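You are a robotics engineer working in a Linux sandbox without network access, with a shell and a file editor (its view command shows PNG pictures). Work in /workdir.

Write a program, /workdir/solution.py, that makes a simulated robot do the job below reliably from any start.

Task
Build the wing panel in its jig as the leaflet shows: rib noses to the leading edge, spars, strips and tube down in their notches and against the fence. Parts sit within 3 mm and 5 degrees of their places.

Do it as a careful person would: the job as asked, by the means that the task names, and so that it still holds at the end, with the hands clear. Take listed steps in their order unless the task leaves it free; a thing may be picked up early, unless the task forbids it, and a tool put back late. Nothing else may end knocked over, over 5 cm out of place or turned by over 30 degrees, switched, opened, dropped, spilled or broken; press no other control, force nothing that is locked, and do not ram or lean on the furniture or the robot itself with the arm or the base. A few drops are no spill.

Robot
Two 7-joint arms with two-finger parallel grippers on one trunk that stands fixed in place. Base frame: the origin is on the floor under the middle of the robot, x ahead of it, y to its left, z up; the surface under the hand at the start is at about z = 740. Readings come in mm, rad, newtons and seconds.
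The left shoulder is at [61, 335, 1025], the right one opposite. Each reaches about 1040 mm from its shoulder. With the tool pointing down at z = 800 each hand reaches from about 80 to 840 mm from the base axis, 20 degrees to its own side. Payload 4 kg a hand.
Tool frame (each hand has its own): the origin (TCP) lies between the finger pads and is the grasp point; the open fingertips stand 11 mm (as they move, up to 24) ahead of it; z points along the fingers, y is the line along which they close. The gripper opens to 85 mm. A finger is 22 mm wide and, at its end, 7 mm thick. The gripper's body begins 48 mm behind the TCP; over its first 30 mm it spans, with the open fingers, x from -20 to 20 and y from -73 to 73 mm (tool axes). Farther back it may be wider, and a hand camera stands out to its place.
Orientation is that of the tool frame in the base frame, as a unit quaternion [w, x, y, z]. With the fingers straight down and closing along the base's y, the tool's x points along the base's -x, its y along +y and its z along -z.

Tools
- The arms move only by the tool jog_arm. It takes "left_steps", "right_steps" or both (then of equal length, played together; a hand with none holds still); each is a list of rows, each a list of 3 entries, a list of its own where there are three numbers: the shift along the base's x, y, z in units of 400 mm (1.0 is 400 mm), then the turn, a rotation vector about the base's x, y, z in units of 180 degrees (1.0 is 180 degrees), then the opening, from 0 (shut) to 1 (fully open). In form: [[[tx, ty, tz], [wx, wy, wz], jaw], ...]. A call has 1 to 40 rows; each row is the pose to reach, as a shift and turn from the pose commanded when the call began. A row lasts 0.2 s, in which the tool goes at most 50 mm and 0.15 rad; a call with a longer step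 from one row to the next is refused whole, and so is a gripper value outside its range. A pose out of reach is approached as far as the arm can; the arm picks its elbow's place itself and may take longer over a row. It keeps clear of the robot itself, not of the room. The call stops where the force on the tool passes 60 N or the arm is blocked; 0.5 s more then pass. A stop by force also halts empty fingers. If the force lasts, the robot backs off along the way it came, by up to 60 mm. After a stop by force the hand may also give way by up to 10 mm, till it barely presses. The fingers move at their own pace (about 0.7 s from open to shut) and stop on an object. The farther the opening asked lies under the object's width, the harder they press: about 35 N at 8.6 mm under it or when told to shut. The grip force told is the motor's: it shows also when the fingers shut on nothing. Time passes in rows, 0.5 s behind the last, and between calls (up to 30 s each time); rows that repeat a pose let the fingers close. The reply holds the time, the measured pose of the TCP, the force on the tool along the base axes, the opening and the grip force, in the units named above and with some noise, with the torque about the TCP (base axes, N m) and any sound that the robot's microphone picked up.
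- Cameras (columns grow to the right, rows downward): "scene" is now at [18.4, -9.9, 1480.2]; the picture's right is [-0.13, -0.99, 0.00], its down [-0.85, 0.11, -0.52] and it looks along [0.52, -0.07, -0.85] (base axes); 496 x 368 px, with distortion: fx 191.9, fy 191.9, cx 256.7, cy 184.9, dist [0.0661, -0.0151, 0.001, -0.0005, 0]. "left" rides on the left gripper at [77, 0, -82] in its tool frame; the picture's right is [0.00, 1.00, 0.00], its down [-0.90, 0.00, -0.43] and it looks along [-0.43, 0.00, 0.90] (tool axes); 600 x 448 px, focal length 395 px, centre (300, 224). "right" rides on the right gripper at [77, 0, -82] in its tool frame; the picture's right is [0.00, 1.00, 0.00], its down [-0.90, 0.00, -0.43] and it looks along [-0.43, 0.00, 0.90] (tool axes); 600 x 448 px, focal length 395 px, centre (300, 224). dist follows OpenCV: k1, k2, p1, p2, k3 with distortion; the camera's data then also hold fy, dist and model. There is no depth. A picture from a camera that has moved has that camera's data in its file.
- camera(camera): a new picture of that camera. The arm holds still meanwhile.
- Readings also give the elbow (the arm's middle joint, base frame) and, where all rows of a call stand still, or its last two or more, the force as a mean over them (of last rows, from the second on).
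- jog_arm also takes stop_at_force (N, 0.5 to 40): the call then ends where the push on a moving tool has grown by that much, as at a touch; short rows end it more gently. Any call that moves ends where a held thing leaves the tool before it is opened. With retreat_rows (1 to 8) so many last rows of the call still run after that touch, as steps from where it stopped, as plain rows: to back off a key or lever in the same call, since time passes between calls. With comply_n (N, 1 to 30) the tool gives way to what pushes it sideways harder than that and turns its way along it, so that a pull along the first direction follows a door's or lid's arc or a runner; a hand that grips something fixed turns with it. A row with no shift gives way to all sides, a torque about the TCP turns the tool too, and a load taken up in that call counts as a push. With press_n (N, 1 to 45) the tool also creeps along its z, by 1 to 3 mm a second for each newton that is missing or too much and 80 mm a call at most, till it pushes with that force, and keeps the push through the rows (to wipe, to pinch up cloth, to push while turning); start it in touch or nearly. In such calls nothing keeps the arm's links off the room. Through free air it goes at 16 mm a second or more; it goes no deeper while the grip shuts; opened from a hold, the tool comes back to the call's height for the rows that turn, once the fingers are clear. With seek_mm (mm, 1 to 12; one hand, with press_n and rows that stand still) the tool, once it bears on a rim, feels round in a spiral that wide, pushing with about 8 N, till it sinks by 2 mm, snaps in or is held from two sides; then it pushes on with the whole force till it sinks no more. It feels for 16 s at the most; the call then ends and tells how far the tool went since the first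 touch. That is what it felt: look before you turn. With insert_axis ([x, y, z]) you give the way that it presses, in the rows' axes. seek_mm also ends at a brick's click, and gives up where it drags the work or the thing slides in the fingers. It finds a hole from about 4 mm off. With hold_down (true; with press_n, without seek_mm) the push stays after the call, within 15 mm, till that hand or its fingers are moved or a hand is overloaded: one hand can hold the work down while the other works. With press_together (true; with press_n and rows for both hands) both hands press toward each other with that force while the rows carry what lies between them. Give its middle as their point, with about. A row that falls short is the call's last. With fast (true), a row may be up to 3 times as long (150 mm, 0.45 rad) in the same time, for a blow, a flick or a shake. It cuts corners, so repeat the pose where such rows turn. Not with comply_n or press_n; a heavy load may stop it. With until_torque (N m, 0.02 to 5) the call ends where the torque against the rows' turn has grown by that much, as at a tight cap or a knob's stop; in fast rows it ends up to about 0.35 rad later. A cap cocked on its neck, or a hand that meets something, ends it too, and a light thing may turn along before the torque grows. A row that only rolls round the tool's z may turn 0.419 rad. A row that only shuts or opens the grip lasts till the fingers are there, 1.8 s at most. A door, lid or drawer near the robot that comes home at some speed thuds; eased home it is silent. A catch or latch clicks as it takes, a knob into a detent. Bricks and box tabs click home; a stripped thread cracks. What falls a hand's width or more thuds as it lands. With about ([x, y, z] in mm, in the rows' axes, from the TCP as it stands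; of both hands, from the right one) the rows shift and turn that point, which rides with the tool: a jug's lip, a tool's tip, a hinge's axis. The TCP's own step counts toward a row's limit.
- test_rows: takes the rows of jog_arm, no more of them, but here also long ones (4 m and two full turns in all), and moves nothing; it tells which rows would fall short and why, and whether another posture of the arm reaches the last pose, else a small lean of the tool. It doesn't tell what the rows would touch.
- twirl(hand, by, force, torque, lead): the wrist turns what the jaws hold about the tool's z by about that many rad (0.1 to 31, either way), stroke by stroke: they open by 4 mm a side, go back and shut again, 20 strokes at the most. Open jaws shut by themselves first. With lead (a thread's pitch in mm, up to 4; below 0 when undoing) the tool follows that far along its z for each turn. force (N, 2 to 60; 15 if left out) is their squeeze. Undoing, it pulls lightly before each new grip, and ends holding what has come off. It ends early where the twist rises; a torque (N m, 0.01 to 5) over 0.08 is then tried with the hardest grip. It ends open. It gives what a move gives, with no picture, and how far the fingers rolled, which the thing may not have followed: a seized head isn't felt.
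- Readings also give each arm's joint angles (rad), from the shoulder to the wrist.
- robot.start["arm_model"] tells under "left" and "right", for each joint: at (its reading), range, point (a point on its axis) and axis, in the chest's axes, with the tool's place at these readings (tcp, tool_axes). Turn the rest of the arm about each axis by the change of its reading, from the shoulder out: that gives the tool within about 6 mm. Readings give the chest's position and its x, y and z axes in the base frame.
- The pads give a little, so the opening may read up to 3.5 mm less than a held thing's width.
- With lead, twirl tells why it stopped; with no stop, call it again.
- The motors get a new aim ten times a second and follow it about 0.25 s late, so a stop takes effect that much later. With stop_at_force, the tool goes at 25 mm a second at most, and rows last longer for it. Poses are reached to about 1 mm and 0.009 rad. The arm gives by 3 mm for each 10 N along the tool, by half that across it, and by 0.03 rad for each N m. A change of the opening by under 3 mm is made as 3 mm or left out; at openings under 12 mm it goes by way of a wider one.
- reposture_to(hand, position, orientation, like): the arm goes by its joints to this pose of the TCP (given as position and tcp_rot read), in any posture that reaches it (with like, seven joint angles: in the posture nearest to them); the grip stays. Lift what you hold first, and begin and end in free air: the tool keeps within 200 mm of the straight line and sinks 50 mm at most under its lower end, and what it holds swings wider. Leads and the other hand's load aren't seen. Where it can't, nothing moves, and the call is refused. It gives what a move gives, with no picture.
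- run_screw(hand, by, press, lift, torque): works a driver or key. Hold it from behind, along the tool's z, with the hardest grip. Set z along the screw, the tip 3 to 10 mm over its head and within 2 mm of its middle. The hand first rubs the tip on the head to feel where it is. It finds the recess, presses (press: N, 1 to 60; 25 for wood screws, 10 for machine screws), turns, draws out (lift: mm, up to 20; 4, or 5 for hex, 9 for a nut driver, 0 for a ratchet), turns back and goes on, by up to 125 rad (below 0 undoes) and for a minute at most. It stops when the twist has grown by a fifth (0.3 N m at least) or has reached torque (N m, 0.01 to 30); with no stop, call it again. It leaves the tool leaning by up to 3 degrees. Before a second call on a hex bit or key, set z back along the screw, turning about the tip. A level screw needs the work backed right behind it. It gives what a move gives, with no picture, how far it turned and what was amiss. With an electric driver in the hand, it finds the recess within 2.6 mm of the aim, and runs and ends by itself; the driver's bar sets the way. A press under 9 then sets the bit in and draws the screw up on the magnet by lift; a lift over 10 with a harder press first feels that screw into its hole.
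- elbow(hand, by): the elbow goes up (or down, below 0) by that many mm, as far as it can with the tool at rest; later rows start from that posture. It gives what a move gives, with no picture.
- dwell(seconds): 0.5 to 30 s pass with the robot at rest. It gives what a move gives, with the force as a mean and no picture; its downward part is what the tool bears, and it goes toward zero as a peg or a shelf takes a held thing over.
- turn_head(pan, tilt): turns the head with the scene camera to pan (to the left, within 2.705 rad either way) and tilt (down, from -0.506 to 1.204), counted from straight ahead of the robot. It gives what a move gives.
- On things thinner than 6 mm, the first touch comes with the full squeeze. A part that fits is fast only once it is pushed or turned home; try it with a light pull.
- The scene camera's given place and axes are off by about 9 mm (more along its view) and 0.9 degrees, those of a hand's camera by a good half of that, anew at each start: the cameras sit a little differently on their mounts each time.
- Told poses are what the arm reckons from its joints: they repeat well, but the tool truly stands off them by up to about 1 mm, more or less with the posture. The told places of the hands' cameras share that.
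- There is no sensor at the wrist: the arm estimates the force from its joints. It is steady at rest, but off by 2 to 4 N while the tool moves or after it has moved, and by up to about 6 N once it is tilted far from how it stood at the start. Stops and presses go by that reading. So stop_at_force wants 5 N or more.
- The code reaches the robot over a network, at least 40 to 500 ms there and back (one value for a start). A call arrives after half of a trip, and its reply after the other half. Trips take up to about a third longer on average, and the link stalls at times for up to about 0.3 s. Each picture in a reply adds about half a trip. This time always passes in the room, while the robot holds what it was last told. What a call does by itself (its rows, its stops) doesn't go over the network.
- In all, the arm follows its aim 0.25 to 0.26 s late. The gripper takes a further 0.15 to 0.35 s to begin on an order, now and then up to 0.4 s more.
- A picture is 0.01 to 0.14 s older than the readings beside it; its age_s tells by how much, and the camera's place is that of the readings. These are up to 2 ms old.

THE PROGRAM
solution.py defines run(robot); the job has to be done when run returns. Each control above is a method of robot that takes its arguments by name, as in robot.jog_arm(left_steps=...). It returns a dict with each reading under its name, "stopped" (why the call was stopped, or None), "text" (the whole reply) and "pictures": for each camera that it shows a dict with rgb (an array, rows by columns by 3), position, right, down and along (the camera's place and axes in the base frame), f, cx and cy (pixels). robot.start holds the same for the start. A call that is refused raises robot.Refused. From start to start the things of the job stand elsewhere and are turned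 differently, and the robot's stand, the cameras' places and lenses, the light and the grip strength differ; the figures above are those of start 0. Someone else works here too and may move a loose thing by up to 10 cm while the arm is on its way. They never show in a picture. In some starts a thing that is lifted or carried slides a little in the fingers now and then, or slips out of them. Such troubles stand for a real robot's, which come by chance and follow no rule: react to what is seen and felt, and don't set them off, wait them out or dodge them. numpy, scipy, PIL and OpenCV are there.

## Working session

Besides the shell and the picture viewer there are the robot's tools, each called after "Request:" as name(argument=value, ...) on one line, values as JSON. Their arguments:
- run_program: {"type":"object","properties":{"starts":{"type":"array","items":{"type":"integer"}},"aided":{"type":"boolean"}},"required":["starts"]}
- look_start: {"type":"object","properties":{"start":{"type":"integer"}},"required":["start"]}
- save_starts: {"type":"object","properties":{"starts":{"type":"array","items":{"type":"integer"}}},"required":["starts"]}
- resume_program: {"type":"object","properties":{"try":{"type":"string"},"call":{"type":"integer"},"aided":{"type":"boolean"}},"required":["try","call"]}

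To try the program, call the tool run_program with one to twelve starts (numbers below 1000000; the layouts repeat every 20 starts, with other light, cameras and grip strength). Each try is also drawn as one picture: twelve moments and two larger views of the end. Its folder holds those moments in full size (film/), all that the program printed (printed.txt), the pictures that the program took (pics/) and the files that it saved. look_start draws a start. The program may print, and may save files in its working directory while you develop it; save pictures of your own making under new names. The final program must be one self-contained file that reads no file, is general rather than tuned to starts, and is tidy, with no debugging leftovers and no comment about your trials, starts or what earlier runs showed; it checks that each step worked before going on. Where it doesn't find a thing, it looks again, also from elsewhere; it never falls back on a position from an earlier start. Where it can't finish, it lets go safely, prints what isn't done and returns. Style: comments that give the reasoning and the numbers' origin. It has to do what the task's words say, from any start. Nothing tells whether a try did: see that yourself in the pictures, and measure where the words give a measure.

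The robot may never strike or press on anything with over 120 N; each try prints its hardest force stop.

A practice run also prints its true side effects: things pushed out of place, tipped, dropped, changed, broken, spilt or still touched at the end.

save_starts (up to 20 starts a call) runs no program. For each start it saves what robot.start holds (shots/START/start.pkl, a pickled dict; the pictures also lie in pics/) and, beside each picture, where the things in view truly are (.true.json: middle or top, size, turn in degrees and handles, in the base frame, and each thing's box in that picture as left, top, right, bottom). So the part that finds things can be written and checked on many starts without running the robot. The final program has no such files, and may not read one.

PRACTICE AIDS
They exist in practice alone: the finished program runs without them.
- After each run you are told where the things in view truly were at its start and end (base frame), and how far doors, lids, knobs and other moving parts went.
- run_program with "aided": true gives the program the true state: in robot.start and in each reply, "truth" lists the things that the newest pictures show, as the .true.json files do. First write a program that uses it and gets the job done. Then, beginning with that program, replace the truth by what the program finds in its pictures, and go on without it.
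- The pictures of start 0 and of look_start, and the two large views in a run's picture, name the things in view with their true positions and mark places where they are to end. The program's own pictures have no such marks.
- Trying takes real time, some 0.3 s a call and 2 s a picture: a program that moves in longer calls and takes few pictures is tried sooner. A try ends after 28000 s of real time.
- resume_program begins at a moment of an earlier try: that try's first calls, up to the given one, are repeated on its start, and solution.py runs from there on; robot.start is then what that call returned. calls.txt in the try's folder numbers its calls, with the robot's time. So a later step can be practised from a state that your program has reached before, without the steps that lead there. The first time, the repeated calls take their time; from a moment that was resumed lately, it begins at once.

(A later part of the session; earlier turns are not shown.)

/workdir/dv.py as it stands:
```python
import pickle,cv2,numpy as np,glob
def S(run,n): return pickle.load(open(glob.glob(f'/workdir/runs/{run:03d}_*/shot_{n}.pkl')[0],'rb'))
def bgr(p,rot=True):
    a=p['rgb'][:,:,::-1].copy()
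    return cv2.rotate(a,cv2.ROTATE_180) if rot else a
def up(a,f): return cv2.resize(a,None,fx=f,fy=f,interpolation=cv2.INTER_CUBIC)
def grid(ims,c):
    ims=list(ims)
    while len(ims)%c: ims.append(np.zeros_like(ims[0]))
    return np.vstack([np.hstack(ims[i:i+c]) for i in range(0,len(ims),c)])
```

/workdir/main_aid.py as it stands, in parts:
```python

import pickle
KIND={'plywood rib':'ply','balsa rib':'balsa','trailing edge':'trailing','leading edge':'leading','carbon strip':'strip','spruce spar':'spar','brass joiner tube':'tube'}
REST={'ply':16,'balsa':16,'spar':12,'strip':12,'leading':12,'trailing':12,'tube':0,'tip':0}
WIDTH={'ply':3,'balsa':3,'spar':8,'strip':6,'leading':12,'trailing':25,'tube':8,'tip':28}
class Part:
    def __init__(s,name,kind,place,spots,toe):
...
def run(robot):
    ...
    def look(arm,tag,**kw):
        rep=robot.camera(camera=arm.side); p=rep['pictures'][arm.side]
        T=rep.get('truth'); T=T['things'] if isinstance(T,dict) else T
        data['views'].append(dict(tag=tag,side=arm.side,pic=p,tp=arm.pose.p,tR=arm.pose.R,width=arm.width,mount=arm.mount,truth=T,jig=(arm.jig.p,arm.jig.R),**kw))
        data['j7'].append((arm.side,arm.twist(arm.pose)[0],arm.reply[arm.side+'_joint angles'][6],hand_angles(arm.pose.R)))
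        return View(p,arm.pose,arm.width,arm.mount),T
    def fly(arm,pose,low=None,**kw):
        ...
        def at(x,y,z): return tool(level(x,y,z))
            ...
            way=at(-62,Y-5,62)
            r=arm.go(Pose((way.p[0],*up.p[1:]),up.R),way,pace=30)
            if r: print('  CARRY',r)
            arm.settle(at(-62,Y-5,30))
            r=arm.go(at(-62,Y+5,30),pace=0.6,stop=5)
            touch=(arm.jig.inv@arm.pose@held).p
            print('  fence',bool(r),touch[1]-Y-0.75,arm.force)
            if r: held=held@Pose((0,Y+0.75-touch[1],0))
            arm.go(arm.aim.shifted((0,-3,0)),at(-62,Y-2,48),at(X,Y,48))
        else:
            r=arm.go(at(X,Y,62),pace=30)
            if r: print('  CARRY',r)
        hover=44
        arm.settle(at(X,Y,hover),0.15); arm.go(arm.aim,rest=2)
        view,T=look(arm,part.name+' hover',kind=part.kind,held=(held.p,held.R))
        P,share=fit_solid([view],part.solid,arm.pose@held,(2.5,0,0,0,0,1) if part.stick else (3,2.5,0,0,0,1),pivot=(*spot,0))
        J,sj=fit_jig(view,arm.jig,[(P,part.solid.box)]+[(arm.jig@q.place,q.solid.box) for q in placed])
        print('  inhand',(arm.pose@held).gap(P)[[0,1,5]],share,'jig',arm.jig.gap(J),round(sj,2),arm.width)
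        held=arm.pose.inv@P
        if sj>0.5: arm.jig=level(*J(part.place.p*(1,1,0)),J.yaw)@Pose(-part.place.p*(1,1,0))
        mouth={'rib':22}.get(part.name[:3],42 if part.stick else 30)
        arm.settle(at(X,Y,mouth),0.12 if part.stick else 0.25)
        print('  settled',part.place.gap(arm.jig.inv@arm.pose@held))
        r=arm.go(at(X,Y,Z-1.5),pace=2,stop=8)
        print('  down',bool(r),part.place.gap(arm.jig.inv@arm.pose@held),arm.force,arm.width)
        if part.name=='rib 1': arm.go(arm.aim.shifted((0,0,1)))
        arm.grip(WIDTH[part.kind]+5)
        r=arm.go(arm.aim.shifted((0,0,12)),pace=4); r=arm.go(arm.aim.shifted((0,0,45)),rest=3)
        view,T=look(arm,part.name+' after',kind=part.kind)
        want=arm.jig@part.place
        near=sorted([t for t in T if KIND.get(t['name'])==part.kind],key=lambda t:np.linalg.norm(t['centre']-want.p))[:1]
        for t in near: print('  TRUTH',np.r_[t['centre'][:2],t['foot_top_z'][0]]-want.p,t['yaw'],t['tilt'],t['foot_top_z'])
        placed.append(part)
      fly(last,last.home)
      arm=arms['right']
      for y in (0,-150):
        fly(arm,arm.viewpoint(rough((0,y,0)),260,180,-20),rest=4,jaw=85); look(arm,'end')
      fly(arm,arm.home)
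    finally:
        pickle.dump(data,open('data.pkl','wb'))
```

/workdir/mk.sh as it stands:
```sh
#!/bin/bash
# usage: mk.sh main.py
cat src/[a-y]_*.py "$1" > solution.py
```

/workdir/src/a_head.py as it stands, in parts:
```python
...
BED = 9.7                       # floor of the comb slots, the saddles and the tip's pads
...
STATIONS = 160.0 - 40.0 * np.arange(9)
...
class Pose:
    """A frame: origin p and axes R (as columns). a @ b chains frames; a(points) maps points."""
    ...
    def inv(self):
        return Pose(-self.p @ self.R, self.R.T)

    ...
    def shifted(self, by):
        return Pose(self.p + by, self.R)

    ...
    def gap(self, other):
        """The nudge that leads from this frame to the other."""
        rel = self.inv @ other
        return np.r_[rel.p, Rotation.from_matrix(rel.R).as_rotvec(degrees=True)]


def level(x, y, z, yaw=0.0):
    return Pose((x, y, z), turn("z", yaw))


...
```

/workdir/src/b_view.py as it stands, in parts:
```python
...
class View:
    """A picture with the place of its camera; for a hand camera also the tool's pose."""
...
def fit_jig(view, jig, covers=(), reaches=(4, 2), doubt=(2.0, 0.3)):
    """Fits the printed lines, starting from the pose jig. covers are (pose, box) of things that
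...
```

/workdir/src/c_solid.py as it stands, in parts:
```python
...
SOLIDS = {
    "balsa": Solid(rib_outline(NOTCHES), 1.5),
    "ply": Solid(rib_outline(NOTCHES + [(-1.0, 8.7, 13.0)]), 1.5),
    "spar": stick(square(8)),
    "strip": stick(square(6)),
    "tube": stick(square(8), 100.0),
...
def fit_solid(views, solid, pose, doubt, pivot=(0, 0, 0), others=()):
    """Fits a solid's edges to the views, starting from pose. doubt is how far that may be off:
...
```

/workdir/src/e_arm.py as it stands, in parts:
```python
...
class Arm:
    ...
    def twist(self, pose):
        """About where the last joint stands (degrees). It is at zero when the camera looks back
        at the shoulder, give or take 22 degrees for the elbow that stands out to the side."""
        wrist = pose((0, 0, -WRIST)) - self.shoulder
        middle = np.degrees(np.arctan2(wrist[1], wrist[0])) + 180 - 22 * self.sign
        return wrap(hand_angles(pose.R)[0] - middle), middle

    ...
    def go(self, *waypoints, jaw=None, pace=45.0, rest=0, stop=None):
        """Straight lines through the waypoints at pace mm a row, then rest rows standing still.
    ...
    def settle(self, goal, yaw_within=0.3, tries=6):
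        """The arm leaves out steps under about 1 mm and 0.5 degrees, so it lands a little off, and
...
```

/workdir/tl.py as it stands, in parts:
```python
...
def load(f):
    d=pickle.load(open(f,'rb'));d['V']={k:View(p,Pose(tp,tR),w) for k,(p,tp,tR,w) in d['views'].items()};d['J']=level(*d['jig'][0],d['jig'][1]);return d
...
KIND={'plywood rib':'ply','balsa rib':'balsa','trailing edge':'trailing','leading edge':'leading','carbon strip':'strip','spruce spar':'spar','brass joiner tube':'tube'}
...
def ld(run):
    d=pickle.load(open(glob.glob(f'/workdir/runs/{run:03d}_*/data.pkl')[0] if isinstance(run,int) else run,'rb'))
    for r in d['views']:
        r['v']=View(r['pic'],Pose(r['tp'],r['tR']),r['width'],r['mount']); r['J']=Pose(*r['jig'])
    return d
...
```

View /workdir/v/a.png

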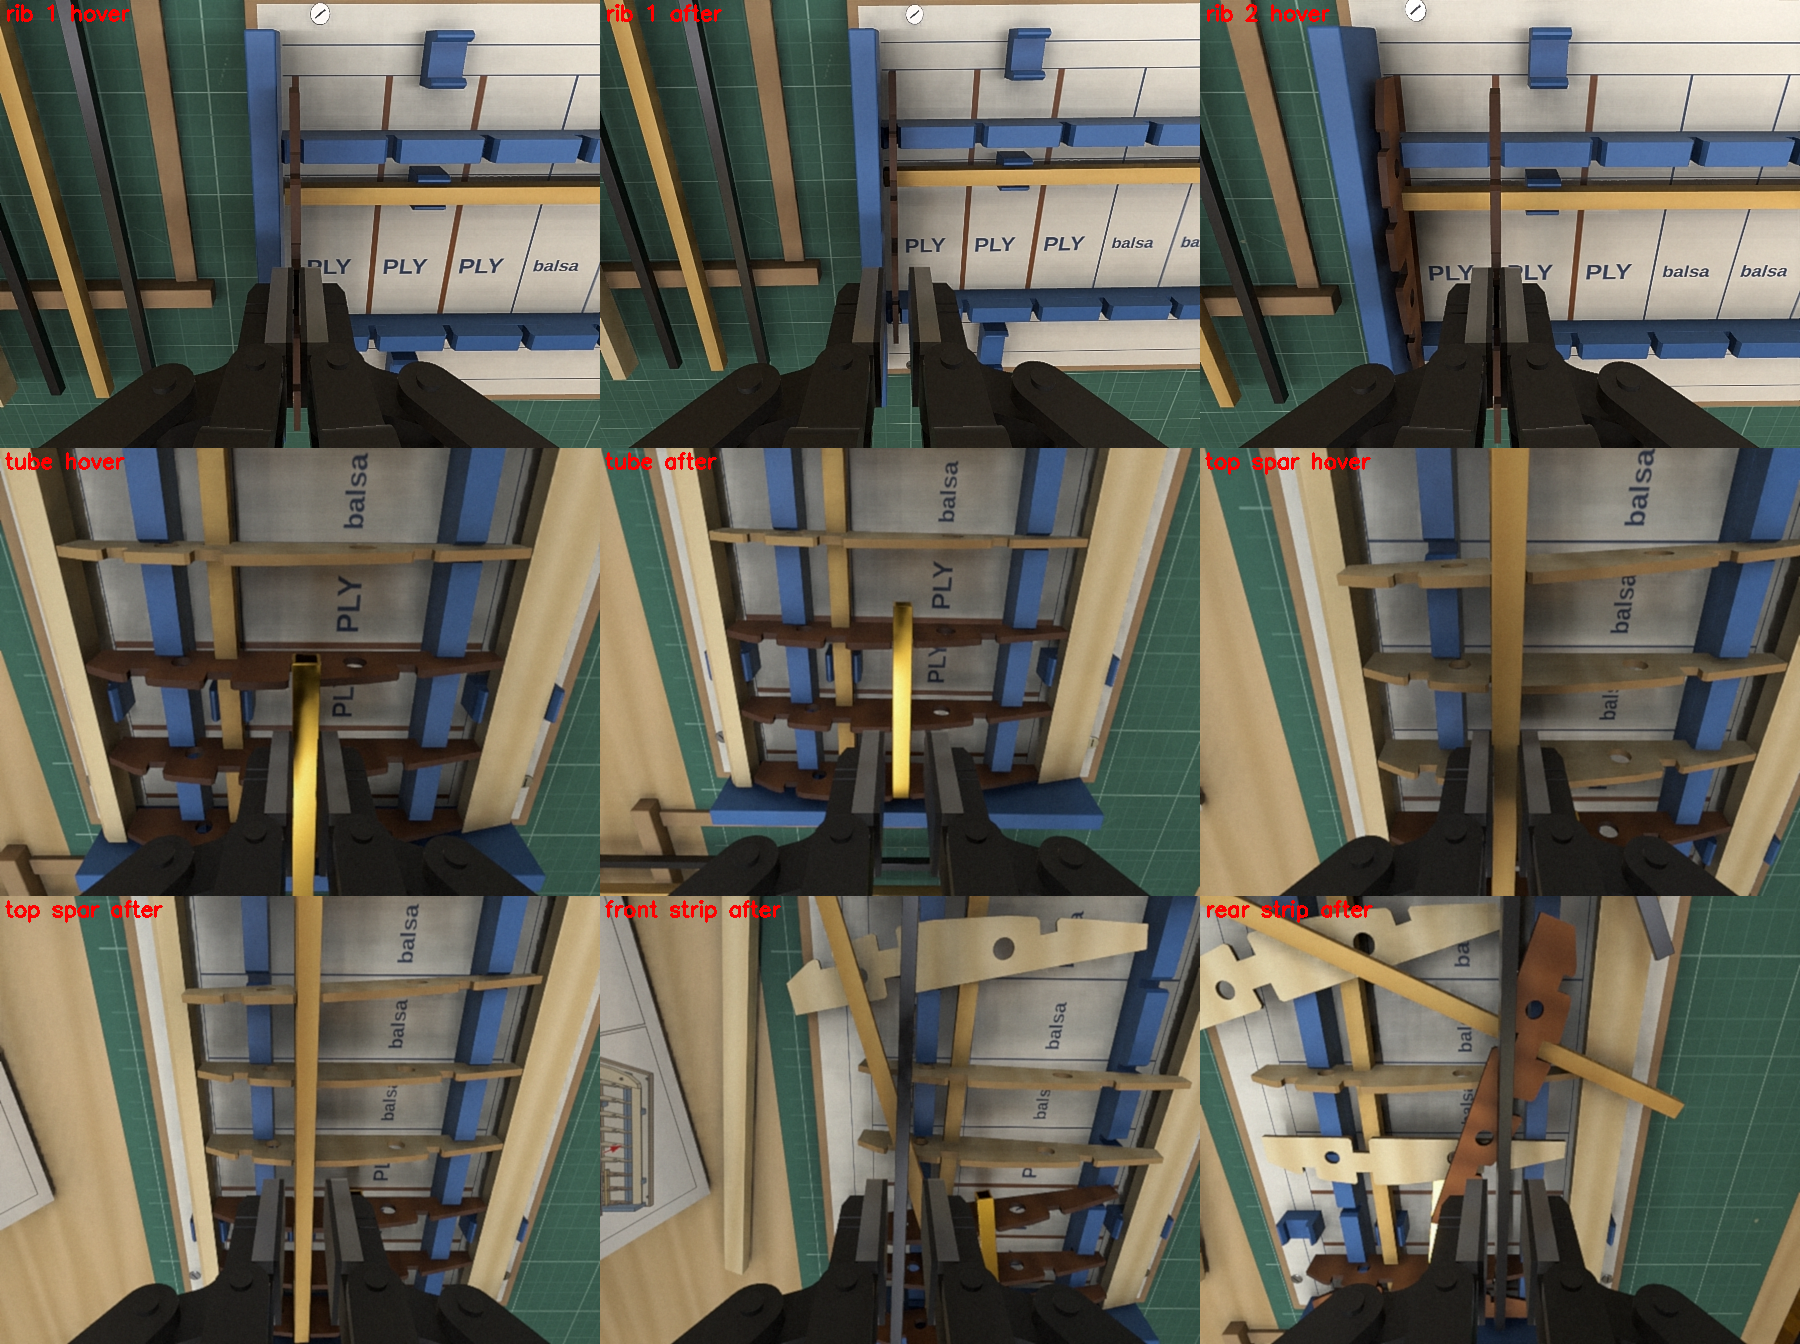

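```bash
cd /workdir && python3 -c "
from tl import *
d=ld(12)
for r in d['views']:
    if r['tag'].split()[0] in ('LE','TE','tube','top') or r['tag']=='rib 9 after':
        print(r['tag'],[(t['name'][:3],int(t['centre'][0]),int(t['centre'][1]),int(t['centre'][2]),int(t['yaw']),t['tilt']) for t in sorted(r['truth'],key=lambda t:-t['centre'][1]) if 'rib' in t['name'] and (t['centre'][2]!=775 or t['tilt'] or t['yaw']!=-90)], len([t for t in r['truth'] if 'rib' in t['name']]))
"
```

```text
rib 9 after [] 9
LE before [] 9
LE gripped [] 9
LE lifted [] 9
LE hover [] 9
LE after [] 9
TE before [] 9
TE gripped [] 9
TE lifted [] 9
TE hover [] 9
TE after [('bal', 505, -42, 781, -87, 5)] 9
tube before [('bal', 505, -42, 781, -87, 5)] 9
tube gripped [('bal', 505, -42, 781, -87, 5)] 9
tube lifted [('bal', 505, -42, 781, -87, 5)] 9
tube hover [('bal', 505, -42, 781, -87, 5)] 9
tube after [('bal', 505, -42, 781, -87, 5)] 9
top spar before [('bal', 505, -42, 781, -87, 5)] 9
top spar gripped [('bal', 505, -42, 781, -87, 5)] 9
top spar lifted [('bal', 505, -42, 781, -87, 5)] 9
top spar hover [('bal', 505, -42, 781, -87, 5)] 9
top spar after [('bal', 506, -42, 781, -88, 5)] 9
```

```bash
cd /workdir && cat > t4.py <<'EOF'
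from tl import *
d=ld(12)
for r in d['views']:
    if r['tag'] in ('rib 7 hover','rib 8 hover','rib 8 after','rib 9 hover','rib 9 after','rib 6 after'):
        v=r['v']; n=int(r['tag'].split()[1])
        cov=[(r['J']@level(0,y,BED),SOLIDS['balsa'].box) for y in STATIONS[:n]]+[(r['J']@level(27,0,BED),SOLIDS['spar'].box)]
        J,s=fit_jig(v,r['J'],cov)
        oth=[(J@level(0,y,BED),SOLIDS['balsa']) for y in STATIONS[:n-(1 if 'hover' in r['tag'] else 0)]]
        P,sh=fit_solid([v],SOLIDS['spar'],J@level(27,0,BED),(1,3,0,0,0,0.3),others=oth)
        print(r['tag'],s,(J.inv@P).p,(J.inv@P).yaw,sh)
        if 'after' in r['tag']:
          for k in range(n-3,n):
            P,sh=fit_solid([v],SOLIDS['balsa'],J@level(0,STATIONS[k],BED),(2,1,2,5,1,1),others=oth[:k]+oth[k+1:])
            print('   rib',k+1,level(0,STATIONS[k],BED).gap(J.inv@P),sh)
EOF
python3 t4.py
```

```text
rib 6 after 0.9965034965034965 [27.13 -0.02  9.7 ] -0.05943749361511927 [0.93 1.  ]
   rib 4 [ 0.28  0.21 -0.3   0.81  0.03 -0.13] [0.99 0.75]
   rib 5 [ 0.22  0.07 -0.08 -0.48 -0.15 -0.05] [0.79 0.67]
   rib 6 [-0.22 -0.25 -0.72 -0.07  0.25  0.03] [0.95 0.89]
rib 7 hover 1.0 [27.15 -0.02  9.7 ] -0.04202080330966891 [0.92 1.  ]
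rib 8 hover 1.0 [27.14 -0.06  9.7 ] -0.056518918261816625 [0.88 1.  ]
rib 8 after 1.0 [27.03 -0.05  9.7 ] -0.10974975078714871 [0.96 1.  ]
   rib 6 [-0.03 -0.01 -0.45  0.79  0.02  0.06] [0.94 0.76]
   rib 7 [ 1.2  -0.51  1.1  -0.95 -0.76 -0.07] [0.8  0.62]
   rib 8 [-0.51  0.01 -0.52  0.11  0.11  0.17] [0.97 0.95]
rib 9 hover 1.0 [27.   -0.25  9.7 ] -0.17146682821486878 [0.88 1.  ]
rib 9 after 1.0 [26.74 -0.09  9.7 ] -0.05446000141589541 [0.93 1.  ]
   rib 7 [ 0.13  0.48 -0.11  0.65  0.04  0.14] [0.96 0.77]
   rib 8 [-0.2  -0.46  0.37 -0.51 -0.24  0.16] [0.84 0.66]
   rib 9 [-0.41 -0.3  -0.16 -0.07  0.12 -0.1 ] [0.95 0.91]
```

```bash
cd /workdir && python3 - <<'EOF'
s=open('main_aid.py').read()
s=s.replace("import pickle\n","import pickle\n_f=open('log.txt','w')\ndef print(*a): _f.write(' '.join(map(str,a))+'\\n'); _f.flush()\n",1)
s=s.replace("""        r=arm.go(at(X,Y,Z-1.5),pace=2,stop=8)
""","""        if part.kind in ('leading','trailing'):
            arm.go(at(X+1.6*np.sign(X),Y,17),pace=3,stop=8); arm.go(at(X+0.2*np.sign(X),Y,16.5))
        r=arm.go(at(X,Y,Z-1.5),pace=2,stop=8)
""")
s=s.replace("""        arm.settle(at(X,Y,mouth),0.12""","""        arm.settle(at(X+(1.6*np.sign(X) if part.kind in ('leading','trailing') else 0),Y,mouth),0.12""")
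s=s.replace("arm.go(arm.aim.shifted((0,-3,0)),at(-62,Y-2,48),at(X,Y,48))","arm.go(arm.aim.shifted((0,-3,0)),at(-62,Y-2,48),at(X,Y,48),pace=12)")
s=s.replace("""        placed.append(part)
""","""        placed.append(part)
        print('  odd',[(t['name'][:3],t['centre'],t['yaw'],t['tilt']) for t in T if t['tilt']>1])
""")
s=s.replace("""        return View(p,arm.pose""","""        for t in T: 
            if t['tilt']>1 and 'after' not in tag: print('   TILT',tag,t['name'],t['centre'],t['yaw'],t['tilt'])
        return View(p,arm.pose""")
open('main_aid.py','w').write(s)
s=open('src/e_arm.py').read()
s=s.replace("180 - 22 * self.sign","180 - 35 * self.sign").replace("give or take 22 degrees for the elbow that stands out to the side","but for some 35 degrees that the elbow stands out to the side")
open('src/e_arm.py','w').write(s)
EOF
./mk.sh main_aid.py
```

```text
(no output)
```

Request:
run_program(starts=[2,4,6,15,18,21], aided=true)

```text
start 2: the program ran to its end; ended at 611 s after 414 calls; force stops 0; side effects: none; picture: runs/013_start2/film.png
truly, at the start (base frame, mm): plywood rib middle [543.0, -302.0, 769.0], turned -90.0 degrees; plywood rib middle [542.0, -164.0, 769.0], turned -90.0 degrees; plywood rib middle [542.0, -233.0, 769.0], turned -90.0 degrees; balsa rib middle [542.0, -141.0, 769.0], turned -90.0 degrees; balsa rib middle [542.0, -187.0, 769.0], turned -90.0 degrees; balsa rib middle [542.0, -210.0, 769.0], turned -90.0 degrees; balsa rib middle [542.0, -256.0, 769.0], turned -90.0 degrees; balsa rib middle [543.0, -279.0, 769.0], turned -90.0 degrees; balsa rib middle [543.0, -325.0, 769.0], turned -90.0 degrees; trailing edge middle [593.0, 482.0, 756.0], turned -2.0 degrees; leading edge middle [565.0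, 432.0, 759.0], turned 178.0 degrees; carbon strip middle [590.0, 408.0, 755.0], turned -2.0 degrees; spruce spar middle [589.0, 379.0, 756.0], turned -2.0 degrees; carbon strip middle [587.0, 350.0, 755.0], turned -2.0 degrees; spruce spar middle [586.0, 321.0, 756.0], turned -2.0 degrees; brass joiner tube middle [408.0, 120.0, 744.0], turned -113.0 degrees
truly, at the end (base frame, mm): plywood rib middle [607.0, 175.0, 775.0], turned -90.0 degrees; plywood rib middle [607.0, 255.0, 775.0], turned -90.0 degrees; plywood rib middle [607.0, 215.0, 775.0], turned -90.0 degrees; balsa rib middle [607.0, 135.0, 775.0], turned -90.0 degrees; balsa rib middle [607.0, 95.0, 775.0], turned -90.0 degrees; balsa rib middle [606.0, 55.0, 776.0], turned -90.0 degrees; balsa rib middle [606.0, 15.0, 776.0], turned -90.0 degrees; balsa rib middle [606.0, -25.0, 776.0], turned -90.0 degrees; balsa rib middle [606.0, -65.0, 775.0], turned -90.0 degrees; trailing edge middle [518.0, 96.0, 766.0], turned -90.0 degrees; leading edge middle [688.0, 95.0, 769.0], turned -90.0 degrees; carbon strip middle [568.0, 95.0, 778.0], turned -90.0 degrees; spruce spar middle [633.0, 96.0, 785.0], turned -90.0 degrees; carbon strip middle [661.0, 96.0, 782.0], turned -90.0 degrees; spruce spar middle [633.0, 96.0, 766.0], turned -90.0 degrees; brass joiner tube middle [606.0, 210.0, 779.0], turned 90.0 degrees

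start 4: the program ran to its end; ended at 681 s after 405 calls; force stops 0; side effects: none; picture: runs/013_start4/film.png
truly, at the start (base frame, mm): plywood rib middle [444.0, -399.0, 769.0], turned -76.0 degrees; plywood rib middle [411.0, -265.0, 769.0], turned -76.0 degrees; plywood rib middle [428.0, -332.0, 769.0], turned -76.0 degrees; balsa rib middle [406.0, -243.0, 769.0], turned -76.0 degrees; balsa rib middle [417.0, -287.0, 769.0], turned -76.0 degrees; balsa rib middle [422.0, -310.0, 769.0], turned -76.0 degrees; balsa rib middle [433.0, -354.0, 769.0], turned -76.0 degrees; balsa rib middle [438.0, -377.0, 769.0], turned -76.0 degrees; balsa rib middle [449.0, -421.0, 769.0], turned -76.0 degrees; trailing edge middle [402.0, 418.0, 756.0], turned 1.0 degrees; leading edge middle [403.0, 376.0, 759.0], turned 1.0 degrees; carbon strip middle [404.0, 344.0, 755.0], turned 1.0 degrees; spruce spar middle [404.0, 315.0, 756.0], turned 1.0 degrees; carbon strip middle [405.0, 286.0, 755.0], turned 1.0 degrees; spruce spar middle [405.0, 257.0, 756.0], turned 1.0 degrees; brass joiner tube middle [288.0, 131.0, 744.0], turned 15.0 degrees
truly, at the end (base frame, mm): plywood rib middle [456.0, 125.0, 775.0], turned -90.0 degrees; plywood rib middle [456.0, 205.0, 775.0], turned -90.0 degrees; plywood rib middle [456.0, 165.0, 775.0], turned -90.0 degrees; balsa rib middle [456.0, 85.0, 775.0], turned -90.0 degrees; balsa rib middle [456.0, 45.0, 775.0], turned -90.0 degrees; balsa rib middle [456.0, 5.0, 775.0], turned -90.0 degrees; balsa rib middle [456.0, -35.0, 775.0], turned -90.0 degrees; balsa rib middle [456.0, -75.0, 775.0], turned -90.0 degrees; balsa rib middle [456.0, -115.0, 775.0], turned -90.0 degrees; trailing edge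 middle [368.0, 45.0, 766.0], turned -90.0 degrees; leading edge middle [538.0, 45.0, 769.0], turned -90.0 degrees; carbon strip middle [418.0, 46.0, 778.0], turned -90.0 degrees; spruce spar middle [483.0, 46.0, 785.0], turned -90.0 degrees; carbon strip middle [511.0, 46.0, 782.0], turned -90.0 degrees; spruce spar middle [483.0, 45.0, 766.0], turned -90.0 degrees; brass joiner tube middle [455.0, 159.0, 779.0], turned -90.0 degrees

start 6: the program crashed; ended at 160 s after 77 calls; force stops 0; side effects: none; picture: runs/013_start6/film.png
truly, at the start (base frame, mm): plywood rib middle [663.0, -550.0, 769.0], turned -117.0 degrees; plywood rib middle [726.0, -427.0, 769.0], turned -117.0 degrees; plywood rib middle [694.0, -489.0, 769.0], turned -117.0 degrees; balsa rib middle [737.0, -407.0, 769.0], turned -117.0 degrees; balsa rib middle [716.0, -448.0, 769.0], turned -117.0 degrees; balsa rib middle [705.0, -468.0, 769.0], turned -117.0 degrees; balsa rib middle [684.0, -509.0, 769.0], turned -117.0 degrees; balsa rib middle [673.0, -530.0, 769.0], turned -117.0 degrees; balsa rib middle [652.0, -570.0, 769.0], turned -117.0 degrees; trailing edge middle [627.0, 304.0, 756.0], turned -1.0 degrees; leading edge middle [626.0, 262.0, 759.0], turned -1.0 degrees; carbon strip middle [626.0, 230.0, 755.0], turned -1.0 degrees; spruce spar middle [625.0, 201.0, 756.0], turned -1.0 degrees; carbon strip middle [625.0, 172.0, 755.0], turned -1.0 degrees; spruce spar middle [625.0, 143.0, 756.0], turned -1.0 degrees; brass joiner tube middle [485.0, -60.0, 744.0], turned 118.0 degrees
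truly, at the end (base frame, mm): plywood rib middle [663.0, -550.0, 769.0], turned -117.0 degrees; plywood rib middle [653.0, 41.0, 772.0], turned 68.0 degrees; plywood rib middle [694.0, -489.0, 769.0], turned -117.0 degrees; balsa rib middle [737.0, -407.0, 769.0], turned -117.0 degrees; balsa rib middle [716.0, -448.0, 769.0], turned -117.0 degrees; balsa rib middle [705.0, -468.0, 769.0], turned -117.0 degrees; balsa rib middle [684.0, -509.0, 769.0], turned -117.0 degrees; balsa rib middle [673.0, -530.0, 769.0], turned -117.0 degrees; balsa rib middle [652.0, -570.0, 769.0], turned -117.0 degrees; trailing edge middle [627.0, 304.0, 756.0], turned -1.0 degrees; leading edge middle [626.0, 262.0, 759.0], turned -1.0 degrees; carbon strip middle [626.0, 230.0, 755.0], turned -1.0 degrees; spruce spar middle [625.0, 201.0, 756.0], turned -1.0 degrees; carbon strip middle [625.0, 172.0, 755.0], turned -1.0 degrees; spruce spar middle [683.0, -105.0, 766.0], turned -90.0 degrees; brass joiner tube middle [485.0, -60.0, 744.0], turned 118.0 degrees
Traceback (most recent call last):
  File "solution.py", line 749, in run
    fly(arm,g.shifted((0,0,30))); arm.settle(g.shifted((0,0,30)))
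    ~~~^^^^^^^^^^^^^^^^^^^^^^^^^
  File "solution.py", line 702, in fly
    arm.move(Pose((*arm.aim.p[:2],max(arm.aim.p[2],z)),arm.aim.R),Pose((*pose.p[:2],max(pose.p[2],z)),pose.R),pose,**kw)
    ~~~~~~~~^^^^^^^^^^^^^^^^^^^^^^^^^^^^^^^^^^^^^^^^^^^^^^^^^^^^^^^^^^^^^^^^^^^^^^^^^^^^^^^^^^^^^^^^^^^^^^^^^^^^^^^^^^^^
  File "solution.py", line 621, in move
    raise Trouble(f"the {self.side} arm did not get there: {stopped}")
<run_path>.Trouble: the right arm did not get there: fell short

start 15: the program ran to its end; ended at 709 s after 425 calls; force stops 0; side effects: none; picture: runs/013_start15/film.png
truly, at the start (base frame, mm): plywood rib middle [665.0, -453.0, 769.0], turned -98.0 degrees; plywood rib middle [683.0, -316.0, 769.0], turned -98.0 degrees; plywood rib middle [674.0, -385.0, 769.0], turned -98.0 degrees; balsa rib middle [686.0, -294.0, 769.0], turned -98.0 degrees; balsa rib middle [680.0, -339.0, 769.0], turned -98.0 degrees; balsa rib middle [677.0, -362.0, 769.0], turned -98.0 degrees; balsa rib middle [671.0, -408.0, 769.0], turned -98.0 degrees; balsa rib middle [668.0, -430.0, 769.0], turned -98.0 degrees; balsa rib middle [662.0, -476.0, 769.0], turned -98.0 degrees; trailing edge middle [693.0, 402.0, 756.0], turned 12.0 degrees; leading edge middle [702.0, 361.0, 759.0], turned 12.0 degrees; carbon strip middle [709.0, 330.0, 755.0], turned 12.0 degrees; spruce spar middle [714.0, 301.0, 756.0], turned 12.0 degrees; carbon strip middle [720.0, 273.0, 755.0], turned 12.0 degrees; spruce spar middle [726.0, 244.0, 756.0], turned 12.0 degrees; brass joiner tube middle [476.0, 113.0, 744.0], turned 131.0 degrees
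truly, at the end (base frame, mm): plywood rib middle [657.0, 75.0, 775.0], turned -90.0 degrees; plywood rib middle [657.0, 155.0, 775.0], turned -90.0 degrees; plywood rib middle [657.0, 115.0, 775.0], turned -90.0 degrees; balsa rib middle [657.0, 35.0, 775.0], turned -90.0 degrees; balsa rib middle [657.0, -5.0, 776.0], turned -90.0 degrees; balsa rib middle [657.0, -45.0, 776.0], turned -90.0 degrees; balsa rib middle [657.0, -85.0, 776.0], turned -90.0 degrees; balsa rib middle [657.0, -125.0, 776.0], turned -90.0 degrees; balsa rib middle [657.0, -164.0, 776.0], turned -90.0 degrees; trailing edge middle [568.0, -7.0, 766.0], turned -90.0 degrees; leading edge middle [738.0, -7.0, 769.0], turned -90.0 degrees; carbon strip middle [618.0, -6.0, 778.0], turned -90.0 degrees; spruce spar middle [684.0, -6.0, 785.0], turned -90.0 degrees; carbon strip middle [712.0, -4.0, 782.0], turned -90.0 degrees; spruce spar middle [683.0, -5.0, 766.0], turned -90.0 degrees; brass joiner tube middle [656.0, 110.0, 779.0], turned 90.0 degrees

start 18: the program ran to its end; ended at 694 s after 412 calls; force stops 0; side effects: none; picture: runs/013_start18/film.png
truly, at the start (base frame, mm): plywood rib middle [658.0, -380.0, 769.0], turned -104.0 degrees; plywood rib middle [691.0, -246.0, 769.0], turned -104.0 degrees; plywood rib middle [674.0, -313.0, 769.0], turned -104.0 degrees; balsa rib middle [696.0, -224.0, 769.0], turned -104.0 degrees; balsa rib middle [685.0, -268.0, 769.0], turned -104.0 degrees; balsa rib middle [680.0, -291.0, 769.0], turned -104.0 degrees; balsa rib middle [669.0, -335.0, 769.0], turned -104.0 degrees; balsa rib middle [663.0, -358.0, 769.0], turned -104.0 degrees; balsa rib middle [652.0, -402.0, 769.0], turned -104.0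 degrees; trailing edge middle [698.0, 436.0, 756.0], turned -5.0 degrees; leading edge middle [695.0, 395.0, 759.0], turned -5.0 degrees; carbon strip middle [692.0, 363.0, 755.0], turned -5.0 degrees; spruce spar middle [689.0, 334.0, 756.0], turned -5.0 degrees; carbon strip middle [687.0, 305.0, 755.0], turned -5.0 degrees; spruce spar middle [684.0, 276.0, 756.0], turned -5.0 degrees; brass joiner tube middle [468.0, 94.0, 744.0], turned -111.0 degrees
truly, at the end (base frame, mm): plywood rib middle [656.0, 126.0, 775.0], turned -90.0 degrees; plywood rib middle [691.0, -246.0, 769.0], turned -103.0 degrees; plywood rib middle [656.0, 165.0, 775.0], turned -90.0 degrees; balsa rib middle [656.0, 85.0, 775.0], turned -90.0 degrees; balsa rib middle [656.0, 45.0, 775.0], turned -90.0 degrees; balsa rib middle [656.0, 6.0, 775.0], turned -90.0 degrees; balsa rib middle [656.0, -35.0, 775.0], turned -90.0 degrees; balsa rib middle [656.0, -74.0, 775.0], turned -90.0 degrees; balsa rib middle [656.0, -115.0, 775.0], turned -90.0 degrees; trailing edge middle [568.0, 43.0, 766.0], turned -90.0 degrees; leading edge middle [738.0, 43.0, 769.0], turned -90.0 degrees; carbon strip middle [619.0, 44.0, 778.0], turned -90.0 degrees; spruce spar middle [684.0, 45.0, 785.0], turned -90.0 degrees; carbon strip middle [711.0, 44.0, 782.0], turned -90.0 degrees; spruce spar middle [683.0, 43.0, 766.0], turned -90.0 degrees; brass joiner tube middle [655.0, 158.0, 779.0], turned 90.0 degrees

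start 21: the program ran to its end; ended at 643 s after 427 calls; force stops 0; side effects: none; picture: runs/013_start21/film.png
truly, at the start (base frame, mm): plywood rib middle [381.0, -456.0, 769.0], turned -92.0 degrees; plywood rib middle [385.0, -318.0, 769.0], turned -92.0 degrees; plywood rib middle [383.0, -387.0, 769.0], turned -92.0 degrees; balsa rib middle [386.0, -295.0, 769.0], turned -92.0 degrees; balsa rib middle [384.0, -341.0, 769.0], turned -92.0 degrees; balsa rib middle [384.0, -364.0, 769.0], turned -92.0 degrees; balsa rib middle [382.0, -410.0, 769.0], turned -92.0 degrees; balsa rib middle [381.0, -433.0, 769.0], turned -92.0 degrees; balsa rib middle [380.0, -479.0, 769.0], turned -92.0 degrees; trailing edge middle [447.0, 368.0, 756.0], turned -5.0 degrees; leading edge middle [443.0, 326.0, 759.0], turned -5.0 degrees; carbon strip middle [441.0, 294.0, 755.0], turned -5.0 degrees; spruce spar middle [438.0, 266.0, 756.0], turned -5.0 degrees; carbon strip middle [436.0, 237.0, 755.0], turned -5.0 degrees; spruce spar middle [433.0, 208.0, 756.0], turned -5.0 degrees; brass joiner tube middle [318.0, 89.0, 744.0], turned 133.0 degrees
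truly, at the end (base frame, mm): plywood rib middle [506.0, 25.0, 775.0], turned -90.0 degrees; plywood rib middle [506.0, 105.0, 775.0], turned -90.0 degrees; plywood rib middle [506.0, 65.0, 775.0], turned -90.0 degrees; balsa rib middle [506.0, -15.0, 775.0], turned -90.0 degrees; balsa rib middle [506.0, -55.0, 775.0], turned -90.0 degrees; balsa rib middle [506.0, -95.0, 775.0], turned -90.0 degrees; balsa rib middle [506.0, -135.0, 775.0], turned -90.0 degrees; balsa rib middle [506.0, -175.0, 775.0], turned -90.0 degrees; balsa rib middle [506.0, -215.0, 775.0], turned -90.0 degrees; trailing edge middle [418.0, -55.0, 766.0], turned -90.0 degrees; leading edge middle [588.0, -54.0, 769.0], turned -90.0 degrees; carbon strip middle [468.0, -54.0, 778.0], turned -90.0 degrees; spruce spar middle [533.0, -61.0, 785.0], turned -90.0 degrees; carbon strip middle [561.0, -55.0, 782.0], turned -90.0 degrees; spruce spar middle [533.0, -55.0, 766.0], turned -90.0 degrees; brass joiner tube middle [505.0, 60.0, 779.0], turned 90.0 degrees
```

```bash
cd /workdir; for s in 6 18; do echo == $s; sed -n 4,22p runs/013_start$s/log.txt | cut -c1-170; done; echo == 21; grep -A7 "top spar found" runs/013_start21/log.txt | cut -c1-170; grep -h "MOVED\|LIFT\|CARRY" runs/013_*/log.txt | cut -c1-200; grep -c TILT runs/013_*/log.txt
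```

```text
== 6
90 lower spar found [-0.7  -0.74  0.29] [1. 1.]
  lean -14 (0, 20) pick None [ 0.24  0.34 -0.18 -0.11  0.21  0.08] 7.9 26.8 [-1.  -0.5  0.5]
  fence True -0.9889337628330743 [-0.4 -1.8 -0.5]
  inhand [1.65 0.   0.01] [0.87 0.  ] jig [ 0.43 -0.31 -0.01 -0.04 -0.04  0.01] 1.0 7.9
  settled [-0.04  0.02 31.96 -0.05  0.08 -0.04]
  down False [ 0.01 -0.49  2.87 -0.06 -0.09 -0.1 ] [-4.   1.   5.8] 7.9
  TRUTH [-1.75 -0.08  0.01] -90.0 0 [762.0, 770.0]
  odd []
130 rib 1 found [ 0.44 -0.11 -0.2 ] [0.84 0.9 ]
  lean -4 (13, 0) pick None [-0.27  0.25  0.43  0.17  0.17 -0.12] 3.2 21.6 [-0.7 -0.2 -1. ]
   TILT rib 1 gripped plywood rib [726.0, -428.0, 770.0] -117.0 2
  CARRY stopped in row 17 (right hand): the held thing left the tool; the commanded pose is now the measured one
   TILT rib 1 hover plywood rib [653.0, 41.0, 772.0] 68.0 90
  inhand [1.29 3.27 0.15] [0.8  0.45] jig [-0.28  0.42  1.37 -0.02  0.02  0.07] 0.87 0.0
  settled [-0.1   0.05 12.95  0.11  0.1   0.06]
  down False [ 0.4   0.05 -0.57  0.11 -0.01  0.06] [-0.1 -1.4  2.2] 0.0
  TRUTH [ -2.61 -13.82   7.11] 68.0 90 [771.0, 774.0]
  odd [('ply', [653.0, 41.0, 772.0], 68.0, 90)]
158 rib 2 found [ 0.38  0.71 -0.2 ] [0.76 0.88]
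== 18
96 lower spar found [-1.09  0.37  0.05] [1. 1.]
  lean 0 (0, 20) pick None [-0.09  0.18 -0.05  0.24 -0.22 -0.14] 8.0 42.7 [-1.5 -0.8  1.8]
  fence False 1.5525997463164067 [-2.2 -4.1  0.2]
  inhand [-0.26  0.    0.02] [0.93 0.  ] jig [-0.29 -0.32 -0.28  0.18  0.03 -0.04] 1.0 8.0
  settled [-0.06  0.52 32.36  0.16 -0.    0.12]
  down False [ 0.21 -0.65  2.31 -0.   -0.16  0.12] [-4.5  2.5  6.5] 8.0
  TRUTH [ 0.44 -1.62  0.06] -90.0 0 [762.0, 770.0]
  odd []
142 rib 1 found [-0.81 -0.2   0.16] [0.78 0.66]
  lean -28 (13, 0) pick None [ 0.24  0.22 -0.09  0.31  0.03  0.1 ] 0.0 32.7 [-0.6 -0.2  1.4]
   TILT rib 1 gripped plywood rib [691.0, -247.0, 770.0] -103.0 4
  inhand [-1.73  3.9   0.16] [0.82 0.58] jig [-0.33  0.12 -0.11  0.01 -0.02 -0.  ] 1.0 0.0
  settled [-0.33  0.11 12.51  0.11  0.09  0.18]
  down False [-0.43  0.2  -1.69  0.22  0.09  0.21] [-1.9  0.8  1.3] 0.0
  TRUTH [  35.77 -451.09   -6.56] -103.0 0 [756.0, 783.0]
  odd []
173 rib 2 found [-0.33  0.    0.11] [0.82 0.82]
  lean -20 (13, 0) pick None [ 0.29 -0.44  0.18  0.08  0.09  0.13] 2.7 37.8 [-0.8 -0.8  0.6]
  inhand [-0.7   0.86 -0.84] [0.58 0.57] jig [-0.01 -0.12  0.06  0.05 -0.02  0.01] 1.0 2.7
== 21
521 top spar found [0.61 7.17 0.14] [0.98 0.75]
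  lean 0 (0, 20) pick None [ 0.55 -0.06 -0.32  0.23  0.01  0.29] 8.0 32.0 [ 0.8 -0.7  2. ]
  fence False 3.736690028305553 [0.7 0.8 0.1]
  inhand [1.2  0.   0.03] [0.78 0.  ] jig [-0.02  0.41 -0.56  0.02 -0.07  0.01] 1.0 8.0
  settled [-0.07  0.13 12.85  0.    0.    0.  ]
  down False [ 0.13 -0.2  -0.14 -0.32  0.    0.  ] [ 0.5 -0.7  3.4] 8.0
  TRUTH [-1.1  -6.82 -0.43] -90.0 0 [781.0, 789.0]
  odd [('bal', [506.0, -175.0, 776.0], -90.0, 2)]
MOVED? [590.   408.   752.18] [{'name': 'carbon strip', 'centre': [590.0, 413.0, 755.0], 'size': [330.0, 6.0, 6.0], 'yaw': -2.0, 'tilt': 90, 'foot_top_z': [752.0, 758.0]}, {'name': 'carbon strip', 'ce
  CARRY stopped in row 17 (right hand): the held thing left the tool; the commanded pose is now the measured one
runs/013_start15/log.txt:0
runs/013_start18/log.txt:1
runs/013_start2/log.txt:26
runs/013_start21/log.txt:8
runs/013_start4/log.txt:3
runs/013_start6/log.txt:2
```

```bash
cd /workdir && cat > t5.py <<'EOF'
from tl import *
import sys
# part pose in tool frame from the truth, gripped / lifted / hover
for f in sorted(glob.glob(f'runs/{sys.argv[1]}_*/data.pkl')):
    d=pickle.load(open(f,'rb')); V=d['views']
    out=[]
    for i,r in enumerate(V):
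        if not r['tag'].endswith('gripped'): continue
        row=[]
        for q in V[i:i+3]:
            if 'held' not in q: continue
            P=Pose(q['tp'],q['tR'])@Pose(*q['held']); S=SOLIDS[q['kind']]; c=P((S.box[0]+S.box[1])/2)
            t=min([t for t in q['truth'] if KIND.get(t['name'])==q['kind']],key=lambda t:np.linalg.norm(t['centre']-c),default=None)
            if t: row.append((np.round((t['centre']-c)@P.R,1).tolist(),t['tilt']))
        if max(np.abs(a).max() for a,b in row)>2.6 or max(b for a,b in row)>0: print(f[5:17],r['tag'],row)
EOF
python3 t5.py 013
```

```text
013_start15/ rib 1 gripped [([-0.3, 1.1, -0.9], 0), ([0.0, 0.3, -0.0], 1), ([0.2, 0.7, -0.2], 1)]
013_start15/ rib 2 gripped [([0.2, 0.5, -0.0], 0), ([-0.3, 0.5, -0.7], 1), ([-0.8, 1.1, -0.2], 1)]
013_start15/ rib 3 gripped [([0.8, 0.4, -0.0], 1), ([0.7, 0.5, -0.5], 1), ([-0.0, 0.4, -0.4], 0)]
013_start15/ rib 5 gripped [([0.2, 0.6, -0.1], 1), ([0.3, 0.3, -0.7], 1), ([-0.0, 0.8, -0.3], 0)]
013_start15/ rib 7 gripped [([0.2, 0.9, -0.0], 1), ([-0.7, 0.4, -1.1], 1), ([0.1, 0.5, -0.4], 0)]
013_start15/ rib 9 gripped [([-0.2, 1.2, 0.2], 1), ([0.0, 1.1, -1.1], 1), ([0.3, 0.3, -0.1], 0)]
013_start15/ LE gripped [([-0.0, -0.7, 0.1], 0), ([-0.3, -0.2, -0.4], 0), ([-0.3, -1.4, 0.1], 1)]
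013_start15/ tube gripped [([-0.4, 0.2, -0.1], 1), ([-0.6, 0.9, -0.0], 1), ([-0.3, 1.2, -0.4], 1)]
013_start18/ rib 1 gripped [([1.1, -0.6, -0.4], 4), ([0.2, 1.1, -59.6], 0), ([35.0, -451.2, -39.9], 0)]
013_start18/ rib 2 gripped [([0.4, -0.5, -0.3], 1), ([0.1, -0.5, -1.5], 0), ([0.5, -0.2, -1.0], 0)]
013_start18/ rib 4 gripped [([0.4, -0.4, -0.4], 1), ([-0.7, -0.3, -1.7], 1), ([1.0, -0.2, -0.5], 1)]
013_start18/ rib 5 gripped [([0.5, 0.0, -0.4], 0), ([1.1, 0.1, -0.9], 0), ([1.2, -0.1, -1.4], 1)]
013_start18/ rib 6 gripped [([1.0, 0.3, -0.4], 1), ([1.0, -0.3, -1.5], 1), ([0.8, -0.3, -1.3], 0)]
013_start18/ rib 8 gripped [([0.4, 0.5, -0.3], 1), ([1.3, 0.5, -0.8], 0), ([0.5, -0.5, -0.6], 0)]
013_start18/ LE gripped [([0.1, -1.8, 0.1], 0), ([0.6, -1.5, 0.0], 1), ([0.5, -1.4, 0.4], 1)]
013_start2/d rib 3 gripped [([0.3, 0.9, 0.3], 1), ([0.2, 0.3, -0.6], 1), ([-0.1, 0.3, -0.2], 1)]
013_start2/d rib 4 gripped [([0.2, 0.5, 0.5], 1), ([-0.6, 0.5, -0.3], 1), ([-1.0, 0.2, -0.1], 1)]
013_start2/d rib 5 gripped [([0.1, 0.4, 0.7], 1), ([-0.1, -0.3, 0.1], 1), ([0.1, 0.4, -0.4], 1)]
013_start2/d rib 6 gripped [([-0.1, 0.6, 0.6], 0), ([0.3, 0.4, -1.4], 0), ([-0.1, -0.1, -3.7], 1)]
013_start2/d rib 8 gripped [([0.4, -0.5, 0.4], 0), ([0.1, 0.4, 0.1], 0), ([-0.1, 0.6, 0.4], 1)]
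013_start2/d rib 9 gripped [([0.3, -0.3, 0.4], 1), ([-0.4, 0.1, -0.1], 1), ([-0.1, 0.4, 0.2], 1)]
013_start2/d LE gripped [([0.4, -1.0, -0.1], 1), ([0.1, -1.2, -0.2], 1), ([-0.3, -2.3, -0.4], 1)]
013_start2/d TE gripped [([-0.1, 0.7, 0.5], 0), ([-0.2, 0.1, 0.4], 0), ([-0.1, -1.7, 0.5], 1)]
013_start2/d tube gripped [([0.2, 1.3, 0.3], 0), ([0.5, 1.0, -0.2], 0), ([-0.3, -0.8, -1.1], 2)]
013_start2/d rear strip gripped [([-0.2, 1.2, -0.2], 91), ([-0.0, 0.6, -0.2], 91), ([-0.3, -1.6, -0.8], 91)]
013_start21/ lower spar gripped [([-0.1, -2.8, 0.4], 0), ([-0.1, -2.7, 0.6], 0), ([0.0, -1.3, -0.1], 0)]
013_start21/ rib 1 gripped [([-0.5, 0.2, -0.2], 2), ([-0.7, -0.1, -1.1], 1), ([0.0, 0.1, -0.4], 1)]
013_start21/ rib 2 gripped [([-0.3, -0.8, 0.1], 1), ([-1.0, -0.9, -0.1], 0), ([-0.5, -0.1, -0.4], 0)]
013_start21/ rib 3 gripped [([-0.6, -0.1, 0.1], 1), ([-0.7, -0.1, -0.4], 0), ([-0.7, -0.2, -0.0], 0)]
013_start21/ rib 5 gripped [([-1.1, -0.2, -0.2], 1), ([-0.4, -0.5, -0.4], 0), ([-0.4, -0.3, -0.7], 0)]
013_start21/ LE gripped [([0.3, 1.6, 0.2], 3), ([0.0, 0.8, 0.0], 3), ([0.4, -1.3, 0.6], 2)]
013_start21/ top spar gripped [([-0.0, -7.2, -0.3], 0), ([0.3, -6.7, -0.4], 0), ([-0.1, -7.2, 0.3], 0)]
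013_start4/d rib 1 gripped [([-0.3, 0.4, 0.2], 1), ([0.5, 0.3, -0.7], 1), ([0.1, -0.4, -0.4], 0)]
013_start4/d rib 2 gripped [([0.5, -0.3, 0.8], 1), ([0.3, -0.4, 0.2], 0), ([-0.0, 0.3, 0.0], 0)]
013_start4/d rib 5 gripped [([0.2, -0.4, 0.1], 1), ([0.1, -0.4, -0.4], 0), ([0.1, 0.3, -0.5], 0)]
013_start4/d rib 7 gripped [([0.0, -0.1, 0.4], 1), ([0.3, -0.3, -0.1], 1), ([0.6, 0.2, -0.1], 0)]
013_start4/d LE gripped [([-0.0, 0.6, 0.9], 2), ([-0.4, 0.5, 1.7], 2), ([-0.2, -0.6, 1.8], 2)]
013_start4/d tube gripped [([-0.1, 1.7, 0.9], 0), ([-0.3, 1.5, 0.6], 0), ([0.2, -0.6, 0.9], 1)]
013_start6/d rib 1 gripped [([0.1, -0.6, -0.3], 2), ([-0.1, 0.0, -0.4], 1), ([-3.0, -13.4, -38.7], 90)]
```

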